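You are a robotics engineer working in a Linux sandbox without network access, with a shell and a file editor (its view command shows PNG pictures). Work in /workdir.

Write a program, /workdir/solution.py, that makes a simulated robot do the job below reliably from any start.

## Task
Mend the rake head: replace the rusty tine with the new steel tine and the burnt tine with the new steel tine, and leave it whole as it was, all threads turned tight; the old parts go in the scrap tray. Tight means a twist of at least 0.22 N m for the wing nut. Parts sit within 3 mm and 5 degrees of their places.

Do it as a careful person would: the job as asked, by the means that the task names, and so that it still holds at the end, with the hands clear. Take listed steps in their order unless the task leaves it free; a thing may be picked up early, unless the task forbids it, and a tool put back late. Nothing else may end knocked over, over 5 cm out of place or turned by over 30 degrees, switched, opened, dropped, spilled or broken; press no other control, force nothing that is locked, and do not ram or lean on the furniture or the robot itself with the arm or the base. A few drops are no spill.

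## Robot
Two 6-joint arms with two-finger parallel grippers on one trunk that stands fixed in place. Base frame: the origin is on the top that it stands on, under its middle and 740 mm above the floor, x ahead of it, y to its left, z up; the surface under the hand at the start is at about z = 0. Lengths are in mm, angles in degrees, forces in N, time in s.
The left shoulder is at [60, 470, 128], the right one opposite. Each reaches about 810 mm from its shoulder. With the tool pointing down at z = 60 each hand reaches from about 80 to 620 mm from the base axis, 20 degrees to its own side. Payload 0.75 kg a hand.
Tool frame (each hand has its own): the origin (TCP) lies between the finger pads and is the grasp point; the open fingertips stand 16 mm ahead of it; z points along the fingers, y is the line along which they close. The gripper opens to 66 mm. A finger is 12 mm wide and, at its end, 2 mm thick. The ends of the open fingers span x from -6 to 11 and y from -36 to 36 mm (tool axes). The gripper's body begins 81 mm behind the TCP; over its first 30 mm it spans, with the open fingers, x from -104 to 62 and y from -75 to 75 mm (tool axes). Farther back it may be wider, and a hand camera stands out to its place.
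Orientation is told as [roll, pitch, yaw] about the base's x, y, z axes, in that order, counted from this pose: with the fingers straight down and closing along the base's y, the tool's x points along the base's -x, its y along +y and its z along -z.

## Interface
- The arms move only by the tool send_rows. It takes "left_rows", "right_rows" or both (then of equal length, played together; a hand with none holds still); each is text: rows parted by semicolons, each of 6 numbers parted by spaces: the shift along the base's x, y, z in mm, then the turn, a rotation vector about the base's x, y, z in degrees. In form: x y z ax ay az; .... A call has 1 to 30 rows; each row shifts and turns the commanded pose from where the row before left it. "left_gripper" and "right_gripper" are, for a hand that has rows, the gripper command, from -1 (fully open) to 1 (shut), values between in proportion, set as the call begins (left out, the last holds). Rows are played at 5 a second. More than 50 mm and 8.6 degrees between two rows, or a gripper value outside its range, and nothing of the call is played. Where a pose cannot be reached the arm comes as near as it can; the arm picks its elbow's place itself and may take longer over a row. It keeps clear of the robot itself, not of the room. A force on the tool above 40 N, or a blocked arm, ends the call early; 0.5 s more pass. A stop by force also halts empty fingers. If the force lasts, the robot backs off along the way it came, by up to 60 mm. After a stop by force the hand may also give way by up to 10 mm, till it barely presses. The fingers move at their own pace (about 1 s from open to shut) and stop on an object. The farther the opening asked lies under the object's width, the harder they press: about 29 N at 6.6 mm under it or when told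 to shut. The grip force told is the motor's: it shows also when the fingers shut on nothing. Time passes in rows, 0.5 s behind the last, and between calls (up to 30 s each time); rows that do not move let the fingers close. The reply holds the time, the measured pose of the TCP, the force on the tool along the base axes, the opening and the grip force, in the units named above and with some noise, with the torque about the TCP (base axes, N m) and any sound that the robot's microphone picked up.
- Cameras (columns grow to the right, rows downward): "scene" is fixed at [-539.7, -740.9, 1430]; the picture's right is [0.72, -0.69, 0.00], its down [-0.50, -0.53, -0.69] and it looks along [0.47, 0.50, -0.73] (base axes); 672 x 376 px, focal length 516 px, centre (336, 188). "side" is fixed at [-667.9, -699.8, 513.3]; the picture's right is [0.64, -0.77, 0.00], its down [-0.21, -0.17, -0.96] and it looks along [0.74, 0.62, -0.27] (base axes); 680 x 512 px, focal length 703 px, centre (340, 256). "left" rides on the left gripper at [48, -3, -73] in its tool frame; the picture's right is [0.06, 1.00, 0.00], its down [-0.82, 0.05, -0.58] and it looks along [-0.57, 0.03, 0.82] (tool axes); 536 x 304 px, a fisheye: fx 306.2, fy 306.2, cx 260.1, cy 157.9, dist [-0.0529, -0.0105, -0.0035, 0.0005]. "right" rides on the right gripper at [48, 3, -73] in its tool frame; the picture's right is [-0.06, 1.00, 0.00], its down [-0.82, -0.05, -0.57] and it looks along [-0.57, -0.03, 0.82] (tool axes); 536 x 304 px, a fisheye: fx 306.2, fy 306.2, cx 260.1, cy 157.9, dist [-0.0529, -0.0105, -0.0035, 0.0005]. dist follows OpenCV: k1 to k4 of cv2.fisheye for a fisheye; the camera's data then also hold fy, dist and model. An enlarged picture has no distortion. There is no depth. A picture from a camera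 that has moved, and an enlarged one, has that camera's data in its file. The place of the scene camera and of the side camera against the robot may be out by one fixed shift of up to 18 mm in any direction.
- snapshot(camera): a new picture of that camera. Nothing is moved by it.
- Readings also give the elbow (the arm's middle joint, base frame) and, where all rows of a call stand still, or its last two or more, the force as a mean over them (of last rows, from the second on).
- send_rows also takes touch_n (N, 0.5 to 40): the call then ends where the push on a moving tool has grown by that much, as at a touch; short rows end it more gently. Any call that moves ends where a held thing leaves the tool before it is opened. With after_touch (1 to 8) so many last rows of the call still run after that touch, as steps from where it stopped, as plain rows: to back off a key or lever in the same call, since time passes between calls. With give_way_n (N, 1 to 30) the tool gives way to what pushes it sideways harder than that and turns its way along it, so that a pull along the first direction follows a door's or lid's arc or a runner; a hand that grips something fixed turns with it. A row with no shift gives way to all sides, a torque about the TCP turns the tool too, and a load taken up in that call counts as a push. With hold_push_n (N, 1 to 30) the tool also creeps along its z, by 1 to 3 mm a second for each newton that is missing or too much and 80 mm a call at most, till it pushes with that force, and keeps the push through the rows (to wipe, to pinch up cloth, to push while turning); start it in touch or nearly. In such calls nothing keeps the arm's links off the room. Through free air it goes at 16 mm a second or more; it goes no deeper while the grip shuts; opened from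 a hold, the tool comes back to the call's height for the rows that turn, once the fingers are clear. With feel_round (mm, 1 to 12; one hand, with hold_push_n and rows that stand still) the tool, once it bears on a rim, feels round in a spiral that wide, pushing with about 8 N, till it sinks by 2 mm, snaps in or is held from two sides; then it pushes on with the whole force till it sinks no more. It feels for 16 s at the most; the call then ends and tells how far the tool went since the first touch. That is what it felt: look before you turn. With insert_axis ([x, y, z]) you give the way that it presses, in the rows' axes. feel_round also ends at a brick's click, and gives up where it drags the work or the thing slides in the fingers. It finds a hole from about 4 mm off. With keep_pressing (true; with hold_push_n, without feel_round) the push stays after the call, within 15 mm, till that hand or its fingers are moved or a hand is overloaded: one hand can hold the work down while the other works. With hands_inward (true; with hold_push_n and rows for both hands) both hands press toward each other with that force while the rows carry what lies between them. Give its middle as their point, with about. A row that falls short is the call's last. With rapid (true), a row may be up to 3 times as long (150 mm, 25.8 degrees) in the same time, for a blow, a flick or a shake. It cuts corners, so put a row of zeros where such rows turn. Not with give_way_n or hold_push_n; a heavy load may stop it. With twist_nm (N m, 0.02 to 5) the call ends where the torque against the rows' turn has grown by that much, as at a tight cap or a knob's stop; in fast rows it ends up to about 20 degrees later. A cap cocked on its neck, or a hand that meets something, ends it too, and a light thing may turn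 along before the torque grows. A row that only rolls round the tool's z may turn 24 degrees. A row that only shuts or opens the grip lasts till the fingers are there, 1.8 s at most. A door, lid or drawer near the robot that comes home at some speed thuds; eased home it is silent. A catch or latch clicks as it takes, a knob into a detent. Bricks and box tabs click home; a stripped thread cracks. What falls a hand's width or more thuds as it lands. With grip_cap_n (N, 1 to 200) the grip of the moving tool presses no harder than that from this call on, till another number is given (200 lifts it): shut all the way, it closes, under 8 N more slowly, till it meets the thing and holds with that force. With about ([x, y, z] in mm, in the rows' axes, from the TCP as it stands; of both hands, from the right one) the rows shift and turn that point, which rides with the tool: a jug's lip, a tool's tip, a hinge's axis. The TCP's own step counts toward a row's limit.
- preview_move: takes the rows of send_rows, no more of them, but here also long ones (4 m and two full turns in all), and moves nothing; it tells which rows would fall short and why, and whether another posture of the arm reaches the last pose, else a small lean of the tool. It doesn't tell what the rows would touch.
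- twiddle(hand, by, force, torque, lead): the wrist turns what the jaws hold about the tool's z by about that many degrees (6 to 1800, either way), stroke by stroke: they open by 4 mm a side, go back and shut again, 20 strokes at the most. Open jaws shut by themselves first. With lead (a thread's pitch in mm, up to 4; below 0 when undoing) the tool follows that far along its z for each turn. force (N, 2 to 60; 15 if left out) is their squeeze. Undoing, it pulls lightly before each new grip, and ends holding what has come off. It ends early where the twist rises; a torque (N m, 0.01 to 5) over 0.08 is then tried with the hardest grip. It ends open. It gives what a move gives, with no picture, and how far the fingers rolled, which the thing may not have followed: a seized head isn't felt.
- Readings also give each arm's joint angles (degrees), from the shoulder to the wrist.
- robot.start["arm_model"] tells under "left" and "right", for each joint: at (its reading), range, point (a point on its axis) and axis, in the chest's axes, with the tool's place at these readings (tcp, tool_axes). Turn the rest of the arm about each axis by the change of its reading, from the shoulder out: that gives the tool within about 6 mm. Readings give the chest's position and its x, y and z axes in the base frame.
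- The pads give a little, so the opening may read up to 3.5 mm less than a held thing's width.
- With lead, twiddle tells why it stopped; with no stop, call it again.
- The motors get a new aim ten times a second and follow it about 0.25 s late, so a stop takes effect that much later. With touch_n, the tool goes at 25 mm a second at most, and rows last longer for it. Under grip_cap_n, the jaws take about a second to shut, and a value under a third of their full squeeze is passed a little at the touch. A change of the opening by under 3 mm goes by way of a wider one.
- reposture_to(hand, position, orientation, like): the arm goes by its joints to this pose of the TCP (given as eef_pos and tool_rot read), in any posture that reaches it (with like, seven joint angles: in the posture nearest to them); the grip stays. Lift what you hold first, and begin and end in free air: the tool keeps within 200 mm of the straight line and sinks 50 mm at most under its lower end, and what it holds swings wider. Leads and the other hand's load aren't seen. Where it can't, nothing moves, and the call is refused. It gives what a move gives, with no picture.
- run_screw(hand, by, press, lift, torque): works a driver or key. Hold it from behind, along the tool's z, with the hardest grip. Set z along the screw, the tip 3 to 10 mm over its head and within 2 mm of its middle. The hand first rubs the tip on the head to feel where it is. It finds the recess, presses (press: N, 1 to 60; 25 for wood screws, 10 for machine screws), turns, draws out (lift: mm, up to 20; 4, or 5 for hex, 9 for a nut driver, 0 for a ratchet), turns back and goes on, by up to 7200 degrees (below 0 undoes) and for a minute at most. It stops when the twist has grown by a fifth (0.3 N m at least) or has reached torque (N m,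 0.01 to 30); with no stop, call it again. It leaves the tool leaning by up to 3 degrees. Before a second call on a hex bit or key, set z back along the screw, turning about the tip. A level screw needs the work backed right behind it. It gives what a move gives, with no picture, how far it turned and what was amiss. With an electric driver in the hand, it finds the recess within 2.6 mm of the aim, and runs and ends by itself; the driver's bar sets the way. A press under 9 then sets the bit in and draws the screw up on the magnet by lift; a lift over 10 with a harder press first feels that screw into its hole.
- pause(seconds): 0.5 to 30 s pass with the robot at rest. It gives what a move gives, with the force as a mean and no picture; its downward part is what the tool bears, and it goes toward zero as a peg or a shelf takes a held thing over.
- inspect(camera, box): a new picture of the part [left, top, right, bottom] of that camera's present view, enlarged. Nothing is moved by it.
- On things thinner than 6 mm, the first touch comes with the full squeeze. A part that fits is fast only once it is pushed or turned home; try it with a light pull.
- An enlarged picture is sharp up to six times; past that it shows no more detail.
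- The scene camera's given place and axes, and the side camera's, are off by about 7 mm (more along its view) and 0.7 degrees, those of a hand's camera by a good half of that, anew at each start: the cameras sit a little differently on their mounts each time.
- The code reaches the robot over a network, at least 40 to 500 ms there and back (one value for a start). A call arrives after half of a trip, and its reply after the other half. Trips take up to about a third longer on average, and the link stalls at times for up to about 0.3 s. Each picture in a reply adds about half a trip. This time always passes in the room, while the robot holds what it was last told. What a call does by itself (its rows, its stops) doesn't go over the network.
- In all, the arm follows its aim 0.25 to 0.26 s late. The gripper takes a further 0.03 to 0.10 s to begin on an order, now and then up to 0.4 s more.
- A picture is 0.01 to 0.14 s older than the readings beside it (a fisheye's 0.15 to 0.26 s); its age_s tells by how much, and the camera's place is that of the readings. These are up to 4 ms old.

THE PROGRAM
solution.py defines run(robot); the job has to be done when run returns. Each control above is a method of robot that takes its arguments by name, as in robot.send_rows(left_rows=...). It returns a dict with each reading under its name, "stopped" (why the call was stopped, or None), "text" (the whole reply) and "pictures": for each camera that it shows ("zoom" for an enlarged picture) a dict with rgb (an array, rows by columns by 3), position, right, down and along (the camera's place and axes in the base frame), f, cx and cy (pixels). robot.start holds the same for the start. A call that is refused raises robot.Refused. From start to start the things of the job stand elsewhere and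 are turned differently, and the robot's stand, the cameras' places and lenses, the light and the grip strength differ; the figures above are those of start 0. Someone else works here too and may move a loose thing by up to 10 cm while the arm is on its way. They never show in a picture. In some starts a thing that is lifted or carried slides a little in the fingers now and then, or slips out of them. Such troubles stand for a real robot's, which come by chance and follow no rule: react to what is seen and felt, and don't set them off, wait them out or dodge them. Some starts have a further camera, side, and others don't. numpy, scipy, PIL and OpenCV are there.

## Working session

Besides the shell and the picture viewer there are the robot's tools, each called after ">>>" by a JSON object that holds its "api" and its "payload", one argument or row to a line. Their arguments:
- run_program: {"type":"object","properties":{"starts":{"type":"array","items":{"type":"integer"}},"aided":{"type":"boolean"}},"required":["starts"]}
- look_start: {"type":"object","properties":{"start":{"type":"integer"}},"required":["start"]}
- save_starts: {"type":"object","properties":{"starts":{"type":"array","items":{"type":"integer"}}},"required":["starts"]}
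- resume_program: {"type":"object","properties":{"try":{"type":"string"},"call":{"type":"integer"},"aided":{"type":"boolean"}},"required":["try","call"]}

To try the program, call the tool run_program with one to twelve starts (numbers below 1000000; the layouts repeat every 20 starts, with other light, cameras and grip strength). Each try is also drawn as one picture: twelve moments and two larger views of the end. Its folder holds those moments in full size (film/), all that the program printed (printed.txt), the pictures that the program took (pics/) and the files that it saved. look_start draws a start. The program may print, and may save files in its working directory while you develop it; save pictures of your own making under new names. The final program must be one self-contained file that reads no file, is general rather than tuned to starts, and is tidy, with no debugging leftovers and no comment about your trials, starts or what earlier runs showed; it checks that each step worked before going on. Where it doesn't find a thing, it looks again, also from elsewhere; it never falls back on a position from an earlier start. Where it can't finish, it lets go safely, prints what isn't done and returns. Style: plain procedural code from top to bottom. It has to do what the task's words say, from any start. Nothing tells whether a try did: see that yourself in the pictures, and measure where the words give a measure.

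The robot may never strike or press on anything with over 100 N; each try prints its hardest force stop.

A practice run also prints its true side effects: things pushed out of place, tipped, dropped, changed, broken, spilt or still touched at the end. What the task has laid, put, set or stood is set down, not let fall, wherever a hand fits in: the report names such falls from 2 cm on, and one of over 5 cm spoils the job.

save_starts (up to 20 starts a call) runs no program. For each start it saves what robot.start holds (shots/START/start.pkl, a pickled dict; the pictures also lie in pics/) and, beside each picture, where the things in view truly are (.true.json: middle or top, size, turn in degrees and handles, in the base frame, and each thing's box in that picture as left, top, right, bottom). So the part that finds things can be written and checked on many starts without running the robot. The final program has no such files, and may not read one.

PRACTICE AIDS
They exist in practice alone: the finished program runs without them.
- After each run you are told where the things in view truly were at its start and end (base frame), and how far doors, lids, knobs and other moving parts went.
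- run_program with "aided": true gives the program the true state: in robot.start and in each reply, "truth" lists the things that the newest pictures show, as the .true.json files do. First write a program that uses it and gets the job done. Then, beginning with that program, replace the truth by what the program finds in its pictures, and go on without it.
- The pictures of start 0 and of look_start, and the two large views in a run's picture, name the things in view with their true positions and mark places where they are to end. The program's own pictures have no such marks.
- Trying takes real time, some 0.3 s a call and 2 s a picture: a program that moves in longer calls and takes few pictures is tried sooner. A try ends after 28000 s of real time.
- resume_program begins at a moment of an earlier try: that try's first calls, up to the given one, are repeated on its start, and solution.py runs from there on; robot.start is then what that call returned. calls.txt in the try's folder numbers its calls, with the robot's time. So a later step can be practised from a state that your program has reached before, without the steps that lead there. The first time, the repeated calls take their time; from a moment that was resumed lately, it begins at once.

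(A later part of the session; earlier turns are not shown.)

```bash
cd /workdir; cat src/c_sight.py; cat dev/off.py dev/ed.py
```

```text
# ---------------------------------------------------------------- pictures

def lens_of(picture):
    return dict(f=picture['f'], centre=np.array([picture['cx'], picture['cy']]) - .5, dist=picture.get('dist'),
                size=np.array(picture['rgb'].shape[1::-1]))


def fisheye(angle, k):
    s = angle * angle
    return 1 + s * (k[0] + s * (k[1] + s * (k[2] + s * k[3])))


def project(view, points):
    q = apply(inverse(view['pose']), points)
    if view['dist'] is None:
        scale = 1 / np.maximum(q[..., 2], 1e-3)
    else:
        radius = norm(q[..., :2]) + 1e-9
        angle = np.arctan2(radius, q[..., 2])
        scale = np.where(angle < 1.35, angle * fisheye(angle, view['dist']), 100) / radius
    return q[..., :2] * (scale * view['f'])[..., None] + view['centre']


def rays(view, pixels):
    plane = (pixels - view['centre']) / view['f']
    if view['dist'] is not None:
        radius = angle = norm(plane) + 1e-9
        for _ in range(6):
            angle = np.minimum(radius / fisheye(angle, view['dist']), 1.5)
        plane = plane * (np.tan(angle) / radius)[..., None]
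    return unit(np.concatenate([plane, np.ones_like(plane[..., :1])], -1)) @ view['pose'][:3, :3].T


def sample(image, pixels):
    """The image at a two-dimensional array of pixel places; zero outside of it."""
    return cv2.remap(image, np.clip(pixels, -9, 9999).astype(np.float32), None, cv2.INTER_LINEAR)


def chroma(rgb):
    level = np.log(rgb + 6)
    return level[..., ::2] - level[..., 1:2]


def features(rgb):
    return np.concatenate([np.log(rgb.mean(-1, keepdims=True) + 20), chroma(rgb)], -1)


def view_of(hand, picture):
    set_read_pose(hand, camera_pose(picture) @ inverse(ARM[hand]['mount']), ARM[hand]['angles'])
    return dict(lens_of(picture), hand=hand, rgb=picture['rgb'].astype(np.float32), pose=pose_of(hand + ' camera'))


def take(hand, around=None, width=170):
    """A new picture from a hand: the whole view, or so many pixels round a point, enlarged."""
    if around is None:
        return view_of(hand, WORLD['robot'].snapshot(camera=hand)['pictures'][hand])
    lens = dict(ARM[hand]['lens'], pose=pose_of(hand + ' camera'))
    corner = np.clip(project(lens, around) - width / 2, 0, lens['size'] - width).astype(int).tolist()
    box = corner + [corner[0] + width, corner[1] + width]
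    return view_of(hand, WORLD['robot'].inspect(camera=hand, box=box)['pictures']['zoom'])


# ---------------------------------------------------------------- fitting the shapes to their edges

def solids(leave_out=()):
    """The boxes of the things, each lot with the transform that leads into its frame."""
    return {name: (inverse(pose_of(name)), thing['shape']['boxes'])
            for name, thing in THING.items() if len(thing['shape']['boxes']) and name not in leave_out and 'lost' not in thing}


def cast(bodies, origin, directions):
    """How far each ray goes among the bodies, the colour that it meets, and whether that faces up."""
    reach = np.where(directions[:, 2] < -1e-3, -origin[2] / np.minimum(directions[:, 2], -1e-3), np.inf)
    colour, level = np.where(reach < 900, TABLE, UNKNOWN), np.ones(len(reach), bool)
    for into, boxes in bodies:
        local = (directions @ into[:3, :3].T + 1e-9)[:, None]
        low, high = ((boxes[:, k::2] - apply(into, origin)) / local for k in (1, 2))
        faces, leave = np.minimum(low, high), np.maximum(low, high).min(-1)
        hits = np.where((leave > faces.max(-1)) & (faces.max(-1) > 0), faces.max(-1), np.inf)
        nearer, box = hits.min(1) < reach, hits.argmin(1)
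        colour = np.where(nearer, boxes[box, 0].astype(int), colour)
        level = np.where(nearer, faces[np.arange(len(box)), box].argmax(-1) == 2, level)
        reach = np.minimum(reach, hits.min(1))
    return reach, colour, level


def visible_edges(view, name, bodies):
    """The edge samples of a thing that should show, with the change of colour expected across each.

    Side faces take on the colour of what is near them, so they count against the table only.
    """
    pose, eye = pose_of(name), view['pose'][:3, 3]
    edges = THING[name]['shape'].get('tips', THING[name]['shape']['edges'])
    local, along, brightness = edges[:, :3], edges[:, 3:6] @ pose[:3, :3].T, edges[:, 6]
    points = apply(pose, local)
    pixels, distance = project(view, points), norm(points - eye)
    tangent = project(view, points + along / 2) - pixels
    keep = (pixels > 4).all(1) & (pixels < view['size'] - 5).all(1) & (norm(tangent) > .1 * view['f'] / distance)
    local, points, pixels, distance, brightness, tangent = (
        a[keep] for a in (local, points, pixels, distance, brightness, unit(tangent)))
    normal = tangent[:, ::-1] * [1, -1]
    others = [body for other, body in bodies.items() if other != name]
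    by_colour = brightness == 0
    keep = cast(others, eye, unit(points - eye))[0] > distance - .5
    keep &= ~by_colour | (cast(bodies.values(), eye, unit(points - eye))[0] > distance - .3)
    _, (far_a, a, b, far_b), level = zip(*(cast(bodies.values(), eye, rays(view, pixels + normal * s)) for s in (-3, -.3, .3, 3)))
    keep &= ~by_colour | ((a != b) & (a != UNKNOWN) & (b != UNKNOWN) & (a == far_a) & (b == far_b)
                          & ((a == TABLE) | (b == TABLE) | (level[1] & level[2])))
    change = np.column_stack([brightness, (CHROMA[b] - CHROMA[a]) * by_colour[:, None]])
    return [a[keep] for a in (local, pixels, tangent, normal, change)]


def match_edges(view, pixels, tangent, normal, change, reach):
    """Where each edge really lies, sought along its normal, and whether it was found."""
    steps = np.arange(-np.ceil(reach.max()) - 5, np.ceil(reach.max()) + 5.1, .5)
    line = pixels[:, None] + steps[None, :, None] * normal[:, None]
    profile = sum(sample(view['rgb'], line + k * tangent[:, None]) for k in (-1, 0, 1)) / 3
    smooth = gaussian_filter1d(profile, 1.5, axis=1)
    feature = features(smooth)
    rise, way = feature[:, 8:] - feature[:, :-8], unit(change)
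    strength = (rise * way[:, None]).sum(-1) - .7 * np.abs(np.cross(rise, way[:, None])[..., 0])
    strength = strength / norm(change)[:, None]
    score = np.tanh(strength) * np.exp(-.3 * (steps[4:-4] / reach[:, None]) ** 2)
    best = np.where(np.abs(steps[4:-4]) <= reach[:, None], score, -1).argmax(1).clip(2, len(steps) - 11)
    rows = np.arange(len(best))
    window = profile[rows[:, None], best[:, None] + np.arange(-2, 11)]
    a, b = window[:, :2].mean(1), window[:, -2:].mean(1)
    by_colour = change[:, 0] == 0
    axis = unit(np.where(by_colour[:, None], unit(b) - unit(a), b - a))
    contrast = ((b - a) * axis).sum(1)
    share = (((window - a[:, None]) * axis[:, None]).sum(-1) / np.maximum(contrast, 1e-3)[:, None]).clip(-.1, 1.1)
    offset = steps[best + 4] + (.5 - share.mean(1)) * 6.5
    found = (strength[rows, best] > .3) & (contrast > 4) & (~by_colour | (np.minimum(a.max(1), b.max(1)) > 35))
    return pixels + normal * offset[:, None], found


def linearise(view, name, local, normal):
    """The pixels of a thing's points, and how each number of the state moves them along the normals."""
    view['pose'], camera_effect = locate(view['hand'] + ' camera')
    pose, effect = locate(name)
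    points = apply(pose, local)
    pixels = project(view, points)
    slope = np.column_stack([((project(view, points + step / 100) - pixels) * normal).sum(1) * 100
                             for step in np.eye(3)])
    return pixels, np.hstack([slope, np.cross(points, slope) * RAD]) @ (effect - camera_effect), norm(slope)


def gain(slopes, weights):
    """The Kalman gain for measurements with these slopes and weights."""
    cov = WORLD['cov']
    return np.linalg.solve(np.eye(len(cov)) + cov @ ((slopes.T * weights) @ slopes), cov) @ (slopes.T * weights)


def learn(slopes, errors, weights):
    factor = gain(slopes, weights)
    cov = WORLD['cov'] - factor @ slopes @ WORLD['cov']
    WORLD.update(state=WORLD['state'] + factor @ errors, cov=(cov + cov.T) / 2)


def fit(view, names, needed=()):
    """Fits the named things to a picture. It is undone unless the needed ones were seen well.

    The errors along one edge go together, so the filter is told to grow less sure than their number suggests.
    """
    prior, share = WORLD['state'].copy(), {}
    for narrowing in (1, .6, .35, .2, .1, 0):
        view['pose'], bodies, matches = pose_of(view['hand'] + ' camera'), solids([view['hand'] + ' body', 'trunk']), {}
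        for name in names:
            local, pixels, tangent, normal, change = visible_edges(view, name, bodies)
            if len(local) >= 8:
                slopes = linearise(view, name, local, normal)[1]
                spread = np.sqrt(((slopes @ WORLD['cov']) * slopes).sum(1).clip(0))
                reach = 3 + narrowing * np.minimum(3 * spread, 45)
                seen, found = match_edges(view, pixels, tangent, normal, change, reach)
                matches[name] = local, normal, seen, found, reach
        for softness in (2, 3, 4, 6) if matches else ():
            parts = []
            for name, (local, normal, seen, found, reach) in matches.items():
                pixels, slopes, scale = linearise(view, name, local, normal)
                error, noise = ((seen - pixels) * normal).sum(1), np.hypot(.4, .15 * scale)
                width = np.maximum(reach / softness, 2 * noise)
                parts.append((slopes, error, found / (1 + (error / width) ** 2) ** 2 / (.4 * noise * width)))
                share[name] = np.mean(found & (np.abs(error) < 2 * noise))
            slopes, errors, weights = (np.concatenate(part) for part in zip(*parts))
            WORLD['state'] = prior + gain(slopes, weights) @ (errors + slopes @ (WORLD['state'] - prior))
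    view.update(share=share, matches=matches)
    good = bool(matches) and all(name in matches and share[name] > .45 for name in needed)
    if good:
        learn(slopes, 0 * errors, weights / 12)
    else:
        WORLD['state'] = prior
    view['pose'] = pose_of(view['hand'] + ' camera')
    return good


def beside_fingers(view):
    """1 where a picture is clear of the hand's own fingers, else 0."""
    grid = np.stack(np.meshgrid(*[np.arange(1.5, size, 4) for size in view['size']]), -1)
    reach, colour, _ = cast([solids()[view['hand'] + ' fingers']], view['pose'][:3, 3], rays(view, grid.reshape(-1, 2)))
    clear = ((colour != UNKNOWN) | (reach > 150)).reshape(grid.shape[:2]).astype(np.float32)
    return cv2.resize(cv2.erode(clear, np.ones((3, 3))), view['size'].tolist())


def pinpoint(view, form, start, spread, floor):
    """How well a small part's contour meets a picture, and at which pose within a spread round a start.

    Whatever of it is below the floor is taken as hidden.
    """
    contour, spread = form['contour'], np.array(spread, float)
    eye, draw = view['pose'][:3, 3], np.random.default_rng(0)
    scale = view['f'] / norm(start[:3, 3] - eye)
    clear = 1 if gripping(view['hand']) else beside_fingers(view)[..., None]
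    mean, width, shown = np.zeros(6), np.eye(6), 0.
    for blur in np.geomspace(.55 * scale, 1, 7).clip(1):
        image = features(cv2.GaussianBlur(view['rgb'], None, blur))
        slopes = [cv2.Sobel(image, -1, *way) * clear * blur / 8 for way in ((1, 0), (0, 1))]
        pose = start @ frame((mean * spread)[:3], rot((mean * spread)[3:]))
        points = apply(pose, contour[:, :3])
        facing = (contour[:, 6:9] @ pose[:3, :3].T * unit(eye - points)).sum(1)
        pixels = project(view, points)
        tangent = project(view, points + contour[:, 3:6] @ pose[:3, :3].T / 2) - pixels
        keep = (facing > contour[:, 9]) & (facing < contour[:, 10]) & (points[:, 2] > floor)
        keep &= (pixels > 2).all(1) & (pixels < view['size'] - 3).all(1)
        if keep.sum() < 12:
            return 0., start
        weight, (tx, ty) = norm(tangent[keep]), unit(tangent[keep]).T[..., None]
        trials = mean + draw.normal(size=(1200, 6)) @ width.T
        turns = Rotation.from_rotvec((trials * spread)[:, 3:], degrees=True).as_matrix()
        places = project(view, apply(start, contour[keep, :3] @ turns.swapaxes(1, 2) + (trials * spread)[:, None, :3]))
        gx, gy = (sample(slope, places) for slope in slopes)
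        strength = (norm(gx * ty - gy * tx) - norm(gx * tx + gy * ty)).clip(0)
        scores = strength / (strength + .04) @ weight / weight.sum()
        best = np.argsort(.002 * (trials ** 2).sum(1) - scores)[:40]
        width = np.linalg.cholesky(1.2 * np.cov(trials[best].T) + .1 * width @ width.T)
        mean, shown = trials[best].mean(0), scores[best].mean()
    return shown, start @ frame((mean * spread)[:3], rot((mean * spread)[3:]))


def spot(view, form, guesses, spread, floor=-1, enough=.52):
    """The pose at which a picture shows a small part, sought from one guess after another; or None."""
    score, pose = form['shows'], None
    for guess in guesses:
        score, pose = max((score, pose), pinpoint(view, form, guess, spread, floor), key=lambda trial: trial[0])
        if score > enough:
            break
    return pose


def see(view, name, guesses, spread, floor=-1, enough=.52):
    """Spots a part and notes it where it shows, on the same carrier; returns whether it does."""
    pose = spot(view, THING[name]['shape'], guesses, spread, floor, enough)
    if pose is not None:
        put(name, THING[name]['on'], pose)
    return pose is not None


def confirm(view, name, point, seen, depth=np.inf):
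    """Tells the filter where a point of a thing shows: well across the line of sight, to within a depth along it."""
    pose, effect = locate(name)
    axes = np.linalg.svd([seen - view['pose'][:3, 3]])[2]
    error = axes @ (seen - apply(pose, point))
    unsettle(view['hand'], .7 * norm(error[1:]))
    learn(axes @ jacobian(effect - locate(view['hand'] + ' camera')[1], seen)[:3], error, 1 / np.square([depth, .2, .2]))
    view['pose'] = pose_of(view['hand'] + ' camera')


def anchor(view, name, form, point, floor=-1):
    """Spots a stud, a hole or a head at a point of a thing and tells the filter; returns whether it shows."""
    pose = spot(view, form, [pose_of(name) @ frame(point)], [2.5, 2.5, 0, 0, 0, 0], floor)
    if pose is not None:
        confirm(view, name, point, pose[:3, 3])
    return pose is not None


def look(hand, needed=()):
    """Takes a picture and fits the wooden parts and the open fingers; view['good'] tells if the needed ones showed."""
    view, names = take(hand), [name for name in solids() if len(THING[name]['shape']['edges'])]
    view['good'] = fit(view, names + [hand + ' fingers'] * (not gripping(hand)), needed)
    return view


# ---------------------------------------------------------------- finding things from afar

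def colour_map(view, colour):
    """1 where a picture has the colour, -1 where it has another, 0 where it is too dark or the fingers hide it."""
    rgb = cv2.GaussianBlur(view['rgb'], None, 1)
    nearest = norm(chroma(rgb)[:, :, None] - CHROMA).argmin(-1)
    same = np.isin(nearest, {BROWN: [TAN, BROWN], RED: [RED, PINK]}.get(colour, colour))
    return np.where(rgb.max(-1) < 45, 0, 2 * same - 1).astype(np.float32) * beside_fingers(view)


def share_in(view, colour, points):
    """The share of these points that have a colour, of those that show."""
    evidence = sample(colour_map(view, colour), project(view, points)[None])
    return (evidence > .5).sum() / max((np.abs(evidence) > .5).sum(), len(points) / 5)


def oddities(view, tint):
    """Where something small of a tint stands out from a plain, level surface: its place, heading, length and width."""
    plain = cv2.medianBlur(view['rgb'].astype(np.uint8), 31).astype(np.float32)
    feature = features(cv2.GaussianBlur(view['rgb'], None, 1))
    odd = (norm(feature - features(plain)) > .2) & (norm((feature - tint[0]) / tint[1]) < 1) & (beside_fingers(view) > .5)
    labels, eye = cv2.connectedComponents(cv2.dilate(odd.astype(np.uint8), np.ones((4, 4))))[1][odd], view['pose'][:3, 3]
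    directions = rays(view, np.argwhere(odd)[:, ::-1])
    reach, colour, level = cast(solids([view['hand'] + ' body']).values(), eye, directions)
    for label in np.unique(labels):
        part = labels == label
        lying = part & (colour != UNKNOWN) & level
        if lying.sum() > max(8, part.sum() / 2):
            height = np.median(eye[2] + reach[lying] * directions[lying, 2])
            points = eye + directions[part] * ((height + 6 - eye[2]) / directions[part, 2:])
            _, sizes, axes = np.linalg.svd(points - points.mean(0), full_matrices=False)
            yield upright((*points.mean(0)[:2], height), np.arctan2(-axes[0, 0], axes[0, 1]) / RAD), *3.5 * sizes[:2] / part.sum() ** .5


def table_grid(height, step):
    x, y = np.meshgrid(np.arange(0, 600, step), np.arange(-700, 700, step), indexing='ij')
    return np.stack([x, y, np.full(x.shape, float(height))], -1)


def distance_to(bodies, points):
    """How far each point is from the nearest of the bodies."""
    least = np.full(points.shape[:-1], np.inf)
    for into, boxes in bodies:
        local = apply(into, points)[..., None, :]
        least = np.minimum(least, norm(np.maximum(boxes[:, 1::2] - local, local - boxes[:, 2::2]).clip(0)).min(-1))
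    return least


def search(view, name, form, yaws, step=4):
    """The upright pose on the table at which a shape's patches best meet a picture's colours, or None."""
    places = table_grid(0, step)
    scores = np.zeros((len(yaws), *places.shape[:2]), np.float32)
    others = solids([n for n in THING if carrier_of(n) in (name, *HANDS)])
    for weight, (colour, x0, x1, y0, y1, height) in zip((1, .25), form['patches']):
        evidence = sample(colour_map(view, colour), project(view, table_grid(height, step)))
        half = int(np.hypot(max(-x0, x1), max(-y0, y1)) + 20) // step
        cells = np.stack(np.meshgrid(*[np.arange(-half, half + 1) * step] * 2, [0], indexing='ij'), -1)[:, :, 0]
        for score, yaw in zip(scores, yaws):
            local = cells @ rot(UP * yaw)
            outside = np.maximum(np.array([x0, y0]) - local[..., :2], local[..., :2] - [x1, y1]).max(-1)
            inner, ring = outside < 0, (outside > step) & (outside < 18)
            kernel = (inner / inner.sum() - .7 * ring / ring.sum()).astype(np.float32)
            score += weight * cv2.filter2D(evidence, -1, kernel, borderType=cv2.BORDER_CONSTANT)
    scores[:, distance_to(others.values(), places) < 25] = -1
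    turn, i, j = np.unravel_index(scores.argmax(), scores.shape)
    return upright(places[i, j], yaws[turn]) if scores.max() > form['shows'] else None


def carrier_of(name):
    """The hand or the thing on the table that a thing rests on in the end."""
    return name if name in HANDS or THING[name]['on'] is None else carrier_of(THING[name]['on'])


def sighted(view, name, seen):
    """Tells the filter that a picture shows a thing at about this place and heading."""
    pose, effect = locate(name)
    slopes = jacobian(effect - locate(view['hand'] + ' camera')[1], pose[:3, 3])[[0, 1, 5]]
    learn(slopes, gap(pose, seen)[[0, 1, 5]], 1 / np.square([6, 6, 2]))
    view['pose'] = pose_of(view['hand'] + ' camera')


def find_fingers(view):
    """Finds where a camera really sits on its hand, from the dark tips of the fingers; returns whether they show."""
    before, name, slot = memory(), view['hand'] + ' fingers', THING[view['hand'] + ' mount']['slot'][:3]
    local, _, _, normal, change = visible_edges(view, name, {})
    grid = np.meshgrid(np.arange(-14, 14, .8), np.arange(-14, 14, .8), np.arange(-24, 24, 2))
    shifts = np.stack(grid, -1).reshape(-1, 3) @ ARM[view['hand']]['mount'][:3, :3].T
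    pixels = project(view, apply(pose_of(name), local - shifts[:, None]))
    level = features(cv2.GaussianBlur(view['rgb'], None, 1))[..., 0]
    rise = (sample(level, pixels + 2 * normal) - sample(level, pixels - 2 * normal)) / change[:, 0]
    learn(np.eye(len(WORLD['state']))[slot], shifts[np.tanh(rise).mean(1).argmax()], np.full(3, 2.))
    if fit(view, [name], [name]) and view['share'][name] > .75:
        return True
    recall(before)
    return False


def best_fit(view, names, guesses):
    """Fits things from each of several guesses at the first one's pose; keeps the best, if any is good."""
    before = memory()
    score, belief = .6, before
    for guess in guesses:
        sighted(view, names[0], guess)
        if fit(view, names, names[:1]) and view['share'][names[0]] > score:
            score, belief = view['share'][names[0]], memory()
        recall(before)
        if score > .88:
            break
    recall(belief)
    view['pose'] = pose_of(view['hand'] + ' camera')
    return belief is not before


"offline helpers: load the program's parts and old pictures"
import sys,glob,json,pickle,types,time
for _f in sorted(glob.glob('/workdir/src/[a-y]*.py')): exec(compile(open(_f).read(),_f,'exec'))
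np.set_printoptions(suppress=True,linewidth=200,precision=2)
def loadpic(f):
    c=json.load(open(f[:-4]+'.json'));c['rgb']=cv2.imread(f)[...,::-1].copy();return c
def begin(st):
    s=pickle.load(open(f'/workdir/shots/{st}/start.pkl','rb'));set_up(types.SimpleNamespace(start=s));return s
def oldpics(d):
    L=pickle.load(open(d+'/log.pkl','rb'));fs=[f for f in sorted(glob.glob(d+'/pics/*.png')) if '000_' not in f]
    E=[e for e in L if e['r']['pics']];assert len(E)==len(fs),(len(E),len(fs))
    return [(f,e['args'].get('camera'),e['last']) for f,e in zip(fs,E)]
def oldview(f,h,r):
    WORLD['reading']=r;set_read_pose(h,read_pose(r,h),np.array(r[h+'_joint angles'])[JOINTS]);return view_of(h,loadpic(f))
def ortho(v,T,z,half,step=.1,gain=1.3):
    g=np.arange(-half,half+1e-6,step);P=np.stack(np.broadcast_arrays(g[:,None],g[None,:],z),-1)
    im=(sample(v['rgb'],project(v,apply(T,P)))*gain).clip(0,255).astype(np.uint8).copy()
    for k in range(-int(half)//5*5,int(half)+1,5):
        i=int(round((k+half)/step))
        if 0<=i<len(g): im[i,::6]=(255,255,0) if k else (255,0,0);im[::6,i]=(255,255,0) if k else (255,0,0)
    return im
def overlay(v,sc=1,names=None):
    im=cv2.resize(v['rgb'].clip(0,255).astype(np.uint8),None,fx=sc,fy=sc,interpolation=cv2.INTER_CUBIC)
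    for n,(local,normal,seen,found,reach) in v.get('matches',{}).items():
        px=project(v,apply(pose_of(n),local));e=np.abs(((seen-px)*normal).sum(1))
        for p,f,ee in zip(px,found,e):
            q=np.round((p+.5)*sc-.5).astype(int)
            cv2.rectangle(im,tuple(q.tolist()),tuple((q+(sc>1 or v['dist'] is None)).tolist()),(0,255,0) if f and ee<1.5 else (255,255,0) if f else (255,0,0),-1)
    return im
def sheet(ims,cols,out,labels=None):
    h=max(i.shape[0] for i in ims);w=max(i.shape[1] for i in ims);W=np.zeros((h*((len(ims)+cols-1)//cols),w*cols,3),np.uint8)
    for k,i in enumerate(ims):
        i=i.copy()
        if labels: cv2.putText(i,str(labels[k]),(2,12),0,.42,(255,255,0),1,cv2.LINE_AA)
        W[k//cols*h:k//cols*h+i.shape[0],k%cols*w:k%cols*w+i.shape[1]]=i
    cv2.imwrite('/workdir/pics/'+out,W[...,::-1])
def contour_on(im,v,name,col=(255,255,0),sc=1):
    T=pose_of(name);c=THING[name]['shape']['contour'];P=apply(T,c[:,:3]);f=(c[:,6:9]@T[:3,:3].T*unit(v['pose'][:3,3]-P)).sum(1)
    for p in project(v,P[(f>c[:,9])&(f<c[:,10])]):
        q=np.round((p+.5)*sc-.5).astype(int);cv2.rectangle(im,tuple(q.tolist()),tuple((q+1).tolist()),col,-1)
    return im
def snap(run,n):
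    s=pickle.load(open(f'/workdir/runs/{run}/s{n:04d}.pkl','rb'));WORLD.update(s['world']);ARM.clear();ARM.update(s['arm']);THING.clear();THING.update(s['thing'])
    v=s['view'];v['rgb']=v['rgb'].astype(np.float32);return v
def show(items,cols=2,sc=.85,out='a.png'):
    ims=[cv2.imread('/workdir/runs/%s/v%04d.jpg'%(r,n))[...,::-1] for r,n in items]
    sheet([cv2.resize(i,None,fx=sc,fy=sc,interpolation=cv2.INTER_AREA) for i in ims],cols,out,['%s %d'%i for i in items])
def sub(p,old,new):
    s=open(p).read();assert s.count(old)==1,(p,old,s.count(old));open(p,'w').write(s.replace(old,new))
def between(p,a,b,new):
    s=open(p).read();assert s.count(a)==1,(a,s.count(a));i=s.index(a);j=s.index(b,i) if b else len(s);open(p,'w').write(s[:i]+new+s[j:])
S,M,C,D,E,F,G,H,Y=['/workdir/src/'+n+'.py' for n in 'a_shapes b_model c_sight d_move e_bearings f_nuts g_strip h_tines y_run'.split()]
```

```bash
cd /workdir; awk '$1>=316 && $1<=380' runs/019_start146/trace.txt | cut -c1-210 | head -150
```

```text
 316    = off [-0.78  1.12 -1.23  0.1  -0.07  0.3 ] F[-0.1  0.1 -4.9] Tz0.03 w11.4
 316  insert_tine left first new tine -20
 316   travel left <207.8 31.5 223.5 y-90.1 t0.0>
 317    = off [-7.91 -1.88  0.94 -0.3   0.53 -0.09] F[ 1.4 -4.5  3.1] Tz-0.06 w11.4
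 317   move l<251.8 31.4 222.5 y-90.1 t0.0> free=True
 318     TESTDROP first new tine <207.0 29.5 222.2 y-90.1 t0.5>
 319     SOUND heard thud
 320    = off [-43.06  -1.93   0.05   0.26   0.16  -0.06] F[-4.3  9.4 -4.4] Tz0.04 w0.0
 320  PRINT trouble: a new tine was stopped on its way
 320     in attempt:2214 > fit_tine:2071 > insert_tine:2039 > require:973
 320  regain_footing
 322   grip 28.00 <207.9 28.3 222.1 y-90.2 t0.1> F[-0.7  3.1 -0.7] Tz0.04 w27.9
 322   rise_clear left
 324   grip 44.50 <261.5 -342.8 293.5 y-0.2 t0.2> F[-2.2 -1.1 -3.2] Tz-0.11 w44.4
 324   rise_clear right
 324  find_again first new tine [[ 4.9  -0.04  0.03]
 326   grip 66 <207.0 28.3 222.5 y-90.3 t0.2> F[-1.7  5.4 -1.6] Tz0.06 w66.0
 326   grip 66 <262.0 -342.5 293.5 y-0.2 t0.4> F[-0.4  1.2  0.5] Tz-0.07 w66.0
 326   travel left <140.0 40.0 290.0 y-0.0 t0.0>
 327    = off [-0.16 -1.36 -5.11  0.32  0.38 -0.25] F[-0.1  0.1 -3.9] Tz-0.06 w66.0
 328   fit view328 True [-3.38 -0.5  -1.15  0.15  0.3  -0.16] stand 0.99 rake 0.81 strip 0.99 block 0.93 left fingers 0.90
 329   spot view329 TINE FOUND 0.64 of 1 <195.3 142.5 8.0 y63.5 t87.1> shift [ 0.31 -1.09 -2.66] [ 0.42 -0.07  8.22]
 330   spot view330 TINE NONE 0.63 of 7 <195.2 142.5 8.2 y72.8 t86.9> shift [-0.09 -0.22 -0.02] [ 0.17 -0.07  8.58]
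 331   spot view331 TINE NONE 0.24 of 6 <463.2 162.0 3.2 y52.7 t88.7> shift [ 3.03  3.57 -4.93] [-3.85  6.08 -1.32]
 332   spot view332 TINE FOUND 0.62 of 6 <190.7 -351.4 12.3 y115.0 t89.4> shift [-4.98 -5.16  3.98] [-1.88 -4.57 -1.3 ]
 332  pick_up_tine [left,right] first new tine
 334   grip 28 <135.1 39.2 287.4 y0.1 t0.5> F[-0.6  4.7 -3.4] Tz-0.08 w27.9
 334   grip 28 <262.9 -343.0 293.4 y-0.3 t0.8> F[0.6 1.8 2.3] Tz-0.07 w27.9
 334   travel left <194.2 134.7 79.9 y-97.1 t0.0>
 335    = off [-1.13 -0.51  0.63 -0.08 -0.29  0.12] F[-0.6 -1.8  3.1] Tz0.12 w27.9
 336   fit view336 True [ 0.05  6.27 -1.42  1.55  0.13  0.05] stand 0.93 strip 0.33 left fingers 1.00
 336    spot view336 TINE FOUND 0.77 of 2 <195.6 151.0 5.5 y71.6 t86.5> shift [0.28 3.21 8.33] [ 0.36 -0.25 -0.  ]
 336   settle l<194.6 143.2 41.2 y-96.9 t0.0> [ 2.8  0.  11. ] 1
 339  PRINT trouble: a hand met something
 339     in attempt:2214 > fit_tine:2070 > fetch_tine:1988 > pick_up_tine:1915 > settle:1011 > require:973
 339  regain_footing
 341   grip 43.90 <192.6 141.2 45.9 y-96.3 t0.7> F[-1.9  2.8  3.6] Tz0.32 w42.6
 341   move l<192.6 141.2 80.9 y-96.3 t0.7> speed=7
 342    = off [-0.05  1.95 -3.35  0.7   0.14  0.02] F[ 0.1 -0.9 -4.3] Tz0.00 w44.1
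 342   rise_clear left
 342    move l<192.5 143.2 92.5 y-96.2 t1.1> speed=7
 343     = off [-0.09  0.31 -0.24  0.13 -0.01 -0.03] F[-0.7 -0.2 -4.6] Tz-0.07 w44.1
 343    move l<192.4 143.5 107.3 y-96.3 t1.2> speed=7
 344     = off [ 0.22 -0.29 -0.71  0.14  0.11 -0.01] F[ 0.  -0.5 -4. ] Tz-0.08 w44.1
 346   grip 43.90 <262.3 -343.9 293.0 y-0.4 t0.4> F[-0.6 -0.1  0.1] Tz0.08 w44.1
 346   rise_clear right
 346  pick_up_tine [left,right] first new tine
 348   grip 28 <192.7 143.3 107.4 y-96.0 t1.3> F[-0.1 -0.4  1.6] Tz0.04 w27.9
 348   grip 28 <262.7 -344.4 293.0 y-0.5 t0.5> F[-0.2  0.5 -0.1] Tz-0.01 w27.9
 348   travel left <194.6 143.2 77.2 y-96.9 t0.0>
 349    = off [-0.16  0.21 -1.02  0.2   0.19  0.28] F[-0.9 -1.   3.3] Tz0.14 w27.9
 350   fit view350 True [ 0.04  4.82  0.27  1.19  0.1  -0.01] stand 1.00 strip 0.38 left fingers 1.00
 350    spot view350 TINE FOUND 0.76 of 1 <195.5 154.1 4.0 y68.4 t85.5> shift [0.06 1.69 2.95] [ 0.97 -0.11 -0.  ]
 350   settle l<194.6 146.3 39.7 y-97.1 t0.0> [ 2.8  0.  11. ] 1
 352  PRINT trouble: a hand met something
 352     in attempt:2214 > fit_tine:2070 > fetch_tine:1988 > pick_up_tine:1915 > settle:1011 > require:973
 352  regain_footing
 354   grip 43.90 <193.2 142.6 45.6 y-97.0 t0.8> F[-1.7  0.3  4.4] Tz0.23 w42.6
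 354   move l<193.2 142.6 80.6 y-97.0 t0.8> speed=7
 355    = off [-1.17  2.34 -5.26  0.82  0.34 -0.32] F[-0.1 -1.3 -4. ] Tz0.10 w44.1
 355   rise_clear left
 355    move l<192.0 144.9 90.4 y-97.3 t0.6> speed=7
 356     = off [ 0.76 -1.25 -0.74  0.    0.02  0.  ] F[-0.1 -2.  -5. ] Tz0.06 w44.1
 356    move l<192.8 143.7 104.6 y-97.3 t0.6> speed=7
 357     = off [-0.12  0.55 -0.73  0.12  0.1  -0.  ] F[ 0.1 -1.  -4.1] Tz0.10 w44.1
 359   grip 43.90 <262.7 -345.4 293.0 y-0.7 t0.3> F[-0.5  0.6 -1.2] Tz-0.11 w44.1
 359   rise_clear right
 359  pick_up_tine [left,right] first new tine
 361   grip 28 <193.5 144.4 104.2 y-97.5 t0.6> F[-1.3  2.9  1. ] Tz0.01 w27.9
 361   grip 28 <263.4 -345.7 293.2 y-0.9 t0.4> F[-1.3  1.7 -0.2] Tz-0.09 w27.9
 361   travel left <194.6 146.3 75.7 y-97.1 t0.0>
 362    = off [ 0.04  0.5  -1.91  0.41  0.26 -0.21] F[-0.2 -0.2  3. ] Tz-0.05 w27.9
 363   fit view363 True [-0.04  2.52 -0.3   0.59  0.1  -0.01] stand 0.97 strip 0.41 left fingers 1.00
 363    spot view363 TINE FOUND 0.72 of 1 <195.4 153.7 4.0 y64.1 t84.1> shift [-0.06 -0.02 -0.39] [ 1.36 -0.36  0.  ]
 363   settle l<194.4 146.0 39.5 y-97.2 t0.0> [ 2.8  0.  11. ] 1
 365  PRINT trouble: a hand met something
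 365     in attempt:2214 > fit_tine:2070 > fetch_tine:1988 > pick_up_tine:1915 > settle:1011 > require:973
 365  regain_footing
 367   grip 43.90 <192.7 140.2 45.8 y-97.4 t1.6> F[-1.8  0.2  1.6] Tz0.03 w43.8
 367   move l<192.7 140.2 80.8 y-97.4 t1.6> speed=7
 368    = off [-0.41  1.68 -6.06  0.79  0.31 -0.23] F[-0.2 -1.6 -4.1] Tz0.00 w44.1
 368   rise_clear left
 368    move l<192.3 141.8 89.7 y-97.6 t0.9> speed=7
 369     = off [-0.24  0.26 -1.85 -0.09  0.04  0.02] F[-0.9 -0.7 -3.8] Tz-0.02 w44.1
 369    move l<192.1 142.1 102.9 y-97.6 t1.0> speed=7
 370     = off [ 0.36  0.01 -1.54  0.12 -0.03  0.06] F[ 0.2  0.4 -4.4] Tz-0.11 w44.1
 372   grip 43.90 <263.9 -346.5 293.1 y-1.0 t0.5> F[-0.1  1.1  1.6] Tz0.05 w44.1
 372   rise_clear right
 372  pick_up_tine [left,right] first new tine
 374   grip 28 <192.6 142.8 101.0 y-97.5 t0.6> F[0.4 0.3 2.3] Tz-0.03 w27.9
 374   grip 28 <264.2 -346.9 293.2 y-1.1 t0.5> F[1.3 2.7 1.8] Tz-0.10 w27.9
 374   travel left <194.4 146.0 75.5 y-97.2 t0.0>
 375    = off [-1.25 -0.06 -3.34  0.18  0.02 -0.14] F[ 0.9 -0.5  3. ] Tz-0.08 w27.9
 376   fit view376 True [ 0.12  2.64 -0.02  0.61  0.09  0.1 ] stand 0.98 strip 0.43 left fingers 1.00
 376    spot view376 TINE FOUND 0.78 of 1 <195.4 153.9 4.7 y65.5 t84.6> shift [-0.2  -0.63  0.28] [-0.46  0.11 -0.  ]
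 376   settle l<194.5 146.2 40.3 y-97.1 t0.0> [ 2.8  0.  11. ] 1
 378  PRINT trouble: a hand met something
 378     in attempt:2214 > fit_tine:2070 > fetch_tine:1988 > pick_up_tine:1915 > settle:1011 > require:973
 378  PRINT GAVE UP fit_tine
 378  regain_footing
 380   grip 43.90 <193.5 143.4 45.7 y-97.2 t0.2> F[-2.2 -1.7  6.5] Tz0.29 w42.6
 380   move l<193.5 143.4 80.7 y-97.2 t0.2> speed=7
```

```bash
cd /workdir; awk '$1>=650 && $1<=680' runs/019_start140/trace.txt | cut -c1-210 | head -80; echo ......; awk '$1>=518 && $1<=536' runs/019_start145/trace.txt | cut -c1-210 | head -60
```

```text
 650     TESTDROP second new tine <295.7 62.7 183.9 y-86.9 t3.9>
 651     SOUND heard thud
 652  PRINT trouble: a hand met something
 652     in attempt:2214 > fit_tine:2071 > insert_tine:2046 > settle:1011 > require:973
 652  regain_footing
 654   grip 28.00 <284.6 73.8 164.2 y-87.9 t7.7> F[ 4.  -9.9  1.7] Tz-0.02 w27.9
 654   move l<284.6 73.8 199.2 y-87.9 t7.7> speed=7
 655    = off [ -6.19  11.7  -15.86   2.85   1.28   1.78] F[-2.   6.4 -3.9] Tz-0.01 w27.9
 655   rise_clear left
 657   grip 59.50 <261.6 -346.2 295.6 y-0.8 t1.1> F[-1.1  0.5 -3.3] Tz-0.11 w59.5
 657   rise_clear right
 657  find_again second new tine [[ 4.9  -0.04  0.03]
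 659   grip 66 <256.7 92.2 168.0 y-88.0 t15.2> F[ 2.3 -4.4 -1.4] Tz-0.05 w66.0
 659   grip 66 <261.8 -346.4 295.8 y-1.0 t1.2> F[-2.1  0.1 -2.2] Tz0.02 w65.6
 659   travel left <240.0 60.0 290.0 y-0.0 t0.0>
 660    = off [-28.94   4.57  -9.89   5.96   2.73  -0.41] F[-2.4 12.  -7.5] Tz-0.05 w66.0
 661   fit view661 True [ 0.94 -0.51 -0.51  0.13  0.1   0.14] stand 0.95 rake 0.87 strip 0.49 block 0.94 left fingers 0.86
 662   spot view662 TINE FOUND 0.82 of 1 <304.8 -5.6 20.9 y-162.4 t89.0> shift [ 0.22 -2.   -1.65] [-1.46  0.04  0.13]
 663   spot view663 TINE NONE 0.81 of 7 <304.7 -5.6 21.1 y174.6 t88.9> shift [ 0.09 -0.2  -0.02] [ 0.06  0.03 -0.44]
 664   spot view664 TINE FOUND 0.52 of 6 <302.5 -163.3 7.3 y-70.5 t80.2> shift [4.71 0.11 9.74] [ 7.3   4.64 -0.13]
 665   spot view665 TINE FOUND 0.51 of 7 <532.8 204.5 7.7 y24.2 t84.1> shift [ 2.67 -0.96 -5.29] [-8.55  5.01 -3.18]
 665  pick_up_tine [left,right] second new tine
 667   grip 28 <201.6 58.4 271.9 y-1.5 t7.9> F[ 1.5 -2.3  3.5] Tz-0.10 w27.9
 667   grip 28 <262.4 -346.3 298.0 y-1.1 t1.3> F[-2.1  0.4 -3.2] Tz0.02 w27.5
 667   travel left <304.3 -3.4 93.0 y-79.7 t0.0>
 668     STOP stopped in row 13 (left hand): the force on the tool passed its limit at 40 N (the readings are from after the
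 668  PRINT trouble: the left hand was stopped on its way
 668     in attempt:2214 > fit_tine:2070 > fetch_tine:1988 > pick_up_tine:1912 > travel:1086 > require:973
 668  regain_footing
 670   grip 43.90 <267.2 13.4 114.7 y-70.7 t4.8> F[ 0.6 -7.2  4.1] Tz-0.02 w43.5
 670   move l<267.2 13.4 149.7 y-70.7 t4.8> speed=7
 671    = off [ 4.87  3.45 -0.26  0.61  0.06  0.63] F[-1.   0.3 -3.3] Tz0.11 w43.9
 671   rise_clear left
 673   grip 43.50 <262.5 -346.4 298.4 y-1.4 t1.3> F[-1.2 -1.5 -2.6] Tz0.02 w43.5
 673   rise_clear right
 673  pick_up_tine [left,right] second new tine
 675   grip 28 <271.8 18.0 150.4 y-70.1 t5.7> F[-2.   4.8 -2. ] Tz0.09 w27.9
 675   grip 28 <262.8 -346.6 298.5 y-1.5 t1.4> F[ 0.  -0.8 -0.6] Tz-0.03 w27.5
 675   travel left <304.3 -3.4 93.0 y-79.7 t0.0>
 676     STOP stopped in row 4 (left hand): the force on the tool passed its limit at 57 N (the readings are from after the 
 676  PRINT trouble: the left hand was stopped on its way
 676     in attempt:2214 > fit_tine:2070 > fetch_tine:1988 > pick_up_tine:1912 > travel:1086 > require:973
 676  regain_footing
 678   grip 45.20 <285.8 7.9 128.0 y-77.9 t2.6> F[-5.6  7.8  2.1] Tz0.10 w44.5
 678   move l<285.8 7.9 163.0 y-77.9 t2.6> speed=7
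 679    = off [ 5.19  1.8  -1.11 -0.07 -0.53  0.45] F[-5.4 10.8 -4.3] Tz0.03 w45.2
 679   rise_clear left
......
 518    = off [-4.58  3.27  1.36  0.41 -0.05  0.12] F[-11.7   7.1   6.5] Tz0.04 w26.2
 519   fit view519 True [-0.4  -0.03 -0.01 -0.    0.14  0.01] stand 0.64 strip 0.31 right fingers 0.75
 519    spot view519 TINE FOUND 0.77 of 1 <213.5 -20.2 10.1 y136.1 t86.1> shift [ 0.4   0.1  -0.09] [-0.35 -0.01 -0.  ]
 519   settle r<213.3 -12.4 28.7 y91.3 t0.0> [ 2.8  0.  11. ] 1
 520  PRINT trouble: a hand met something
 520     in attempt:2214 > scrap_tine:2019 > fetch_tine:1988 > pick_up_tine:1915 > settle:1011 > require:973
 520  PRINT GAVE UP scrap_tine
 520  regain_footing
 522   grip 43.50 <259.3 336.1 289.8 y-0.1 t0.3> F[-0.5  1.2 -1.7] Tz-0.06 w43.5
 522   rise_clear left
 524   grip 41.90 <203.1 -6.6 46.6 y91.2 t1.6> F[-12.1  -4.8   9.2] Tz-0.88 w39.0
 524   move r<203.1 -6.6 81.6 y91.2 t1.6> speed=7
 525    = off [ -1.26  -6.24 -17.59  -2.62   0.72   0.55] F[-7.4  1.9 -8.5] Tz-0.12 w40.6
 525   rise_clear right
 525    move r<201.9 -12.8 79.0 y91.7 t1.1> speed=7
 526     = off [ 0.93 -2.18 -6.23 -1.33  0.02  0.08] F[-8.6 -1.4 -5.7] Tz0.06 w41.0
 526    move r<202.8 -15.0 87.7 y91.8 t2.4> speed=7
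 527     = off [ 1.58 -3.06 -8.73 -1.15  0.36 -0.08] F[-5.4  1.3 -4.2] Tz0.09 w41.0
 527    move r<204.4 -18.1 94.0 y91.7 t3.6> speed=7
 528     = off [ 4.47 -2.23 -4.69 -1.02  0.07 -0.16] F[-4.7  0.1 -3.7] Tz0.08 w41.3
 528    move r<208.9 -20.3 104.3 y91.5 t4.6> speed=7
 529     = off [ 4.17 -3.24 -5.69 -1.12  0.08 -0.46] F[-3.9 -2.2 -4.1] Tz0.11 w41.6
 529    move r<213.0 -23.5 113.6 y91.0 t5.7> speed=7
 530     = off [ 3.85 -2.91 -5.99 -0.83  0.46 -0.7 ] F[-3.4 -0.6 -4.1] Tz0.02 w41.6
 530    move r<216.9 -26.4 122.6 y90.3 t6.6> speed=7
 531     = off [ 5.51 -2.37 -4.35 -0.8  -0.3  -0.45] F[-1.9 -2.  -3.7] Tz-0.01 w41.9
 531    move r<222.4 -28.8 133.3 y89.8 t7.3> speed=7
 532     = off [ 1.06 -0.94 -2.56 -0.51  0.14 -0.11] F[-2.  -4.2 -2.8] Tz-0.11 w41.9
 532    move r<223.5 -29.8 145.7 y89.7 t7.9> speed=7
 533     = off [ 1.16 -0.95 -2.1  -0.53  0.15 -0.07] F[-1.5 -3.8 -3. ] Tz-0.08 w41.9
 533 ==== step 8 fit_tine left first new tine -20 clock 1165 real 2214
 533  travel right <260.0 -340.0 290.0 y-0.0 t0.0>
 533  PRINT trouble: row 2 steps farther than a row can; nothing moved
 533  Traceback (most recent call last):
 533  regain_footing
 535   grip 59.50 <259.7 335.3 290.3 y-0.2 t0.3> F[0.3 0.8 0.9] Tz0.04 w59.5
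 535   rise_clear left
```

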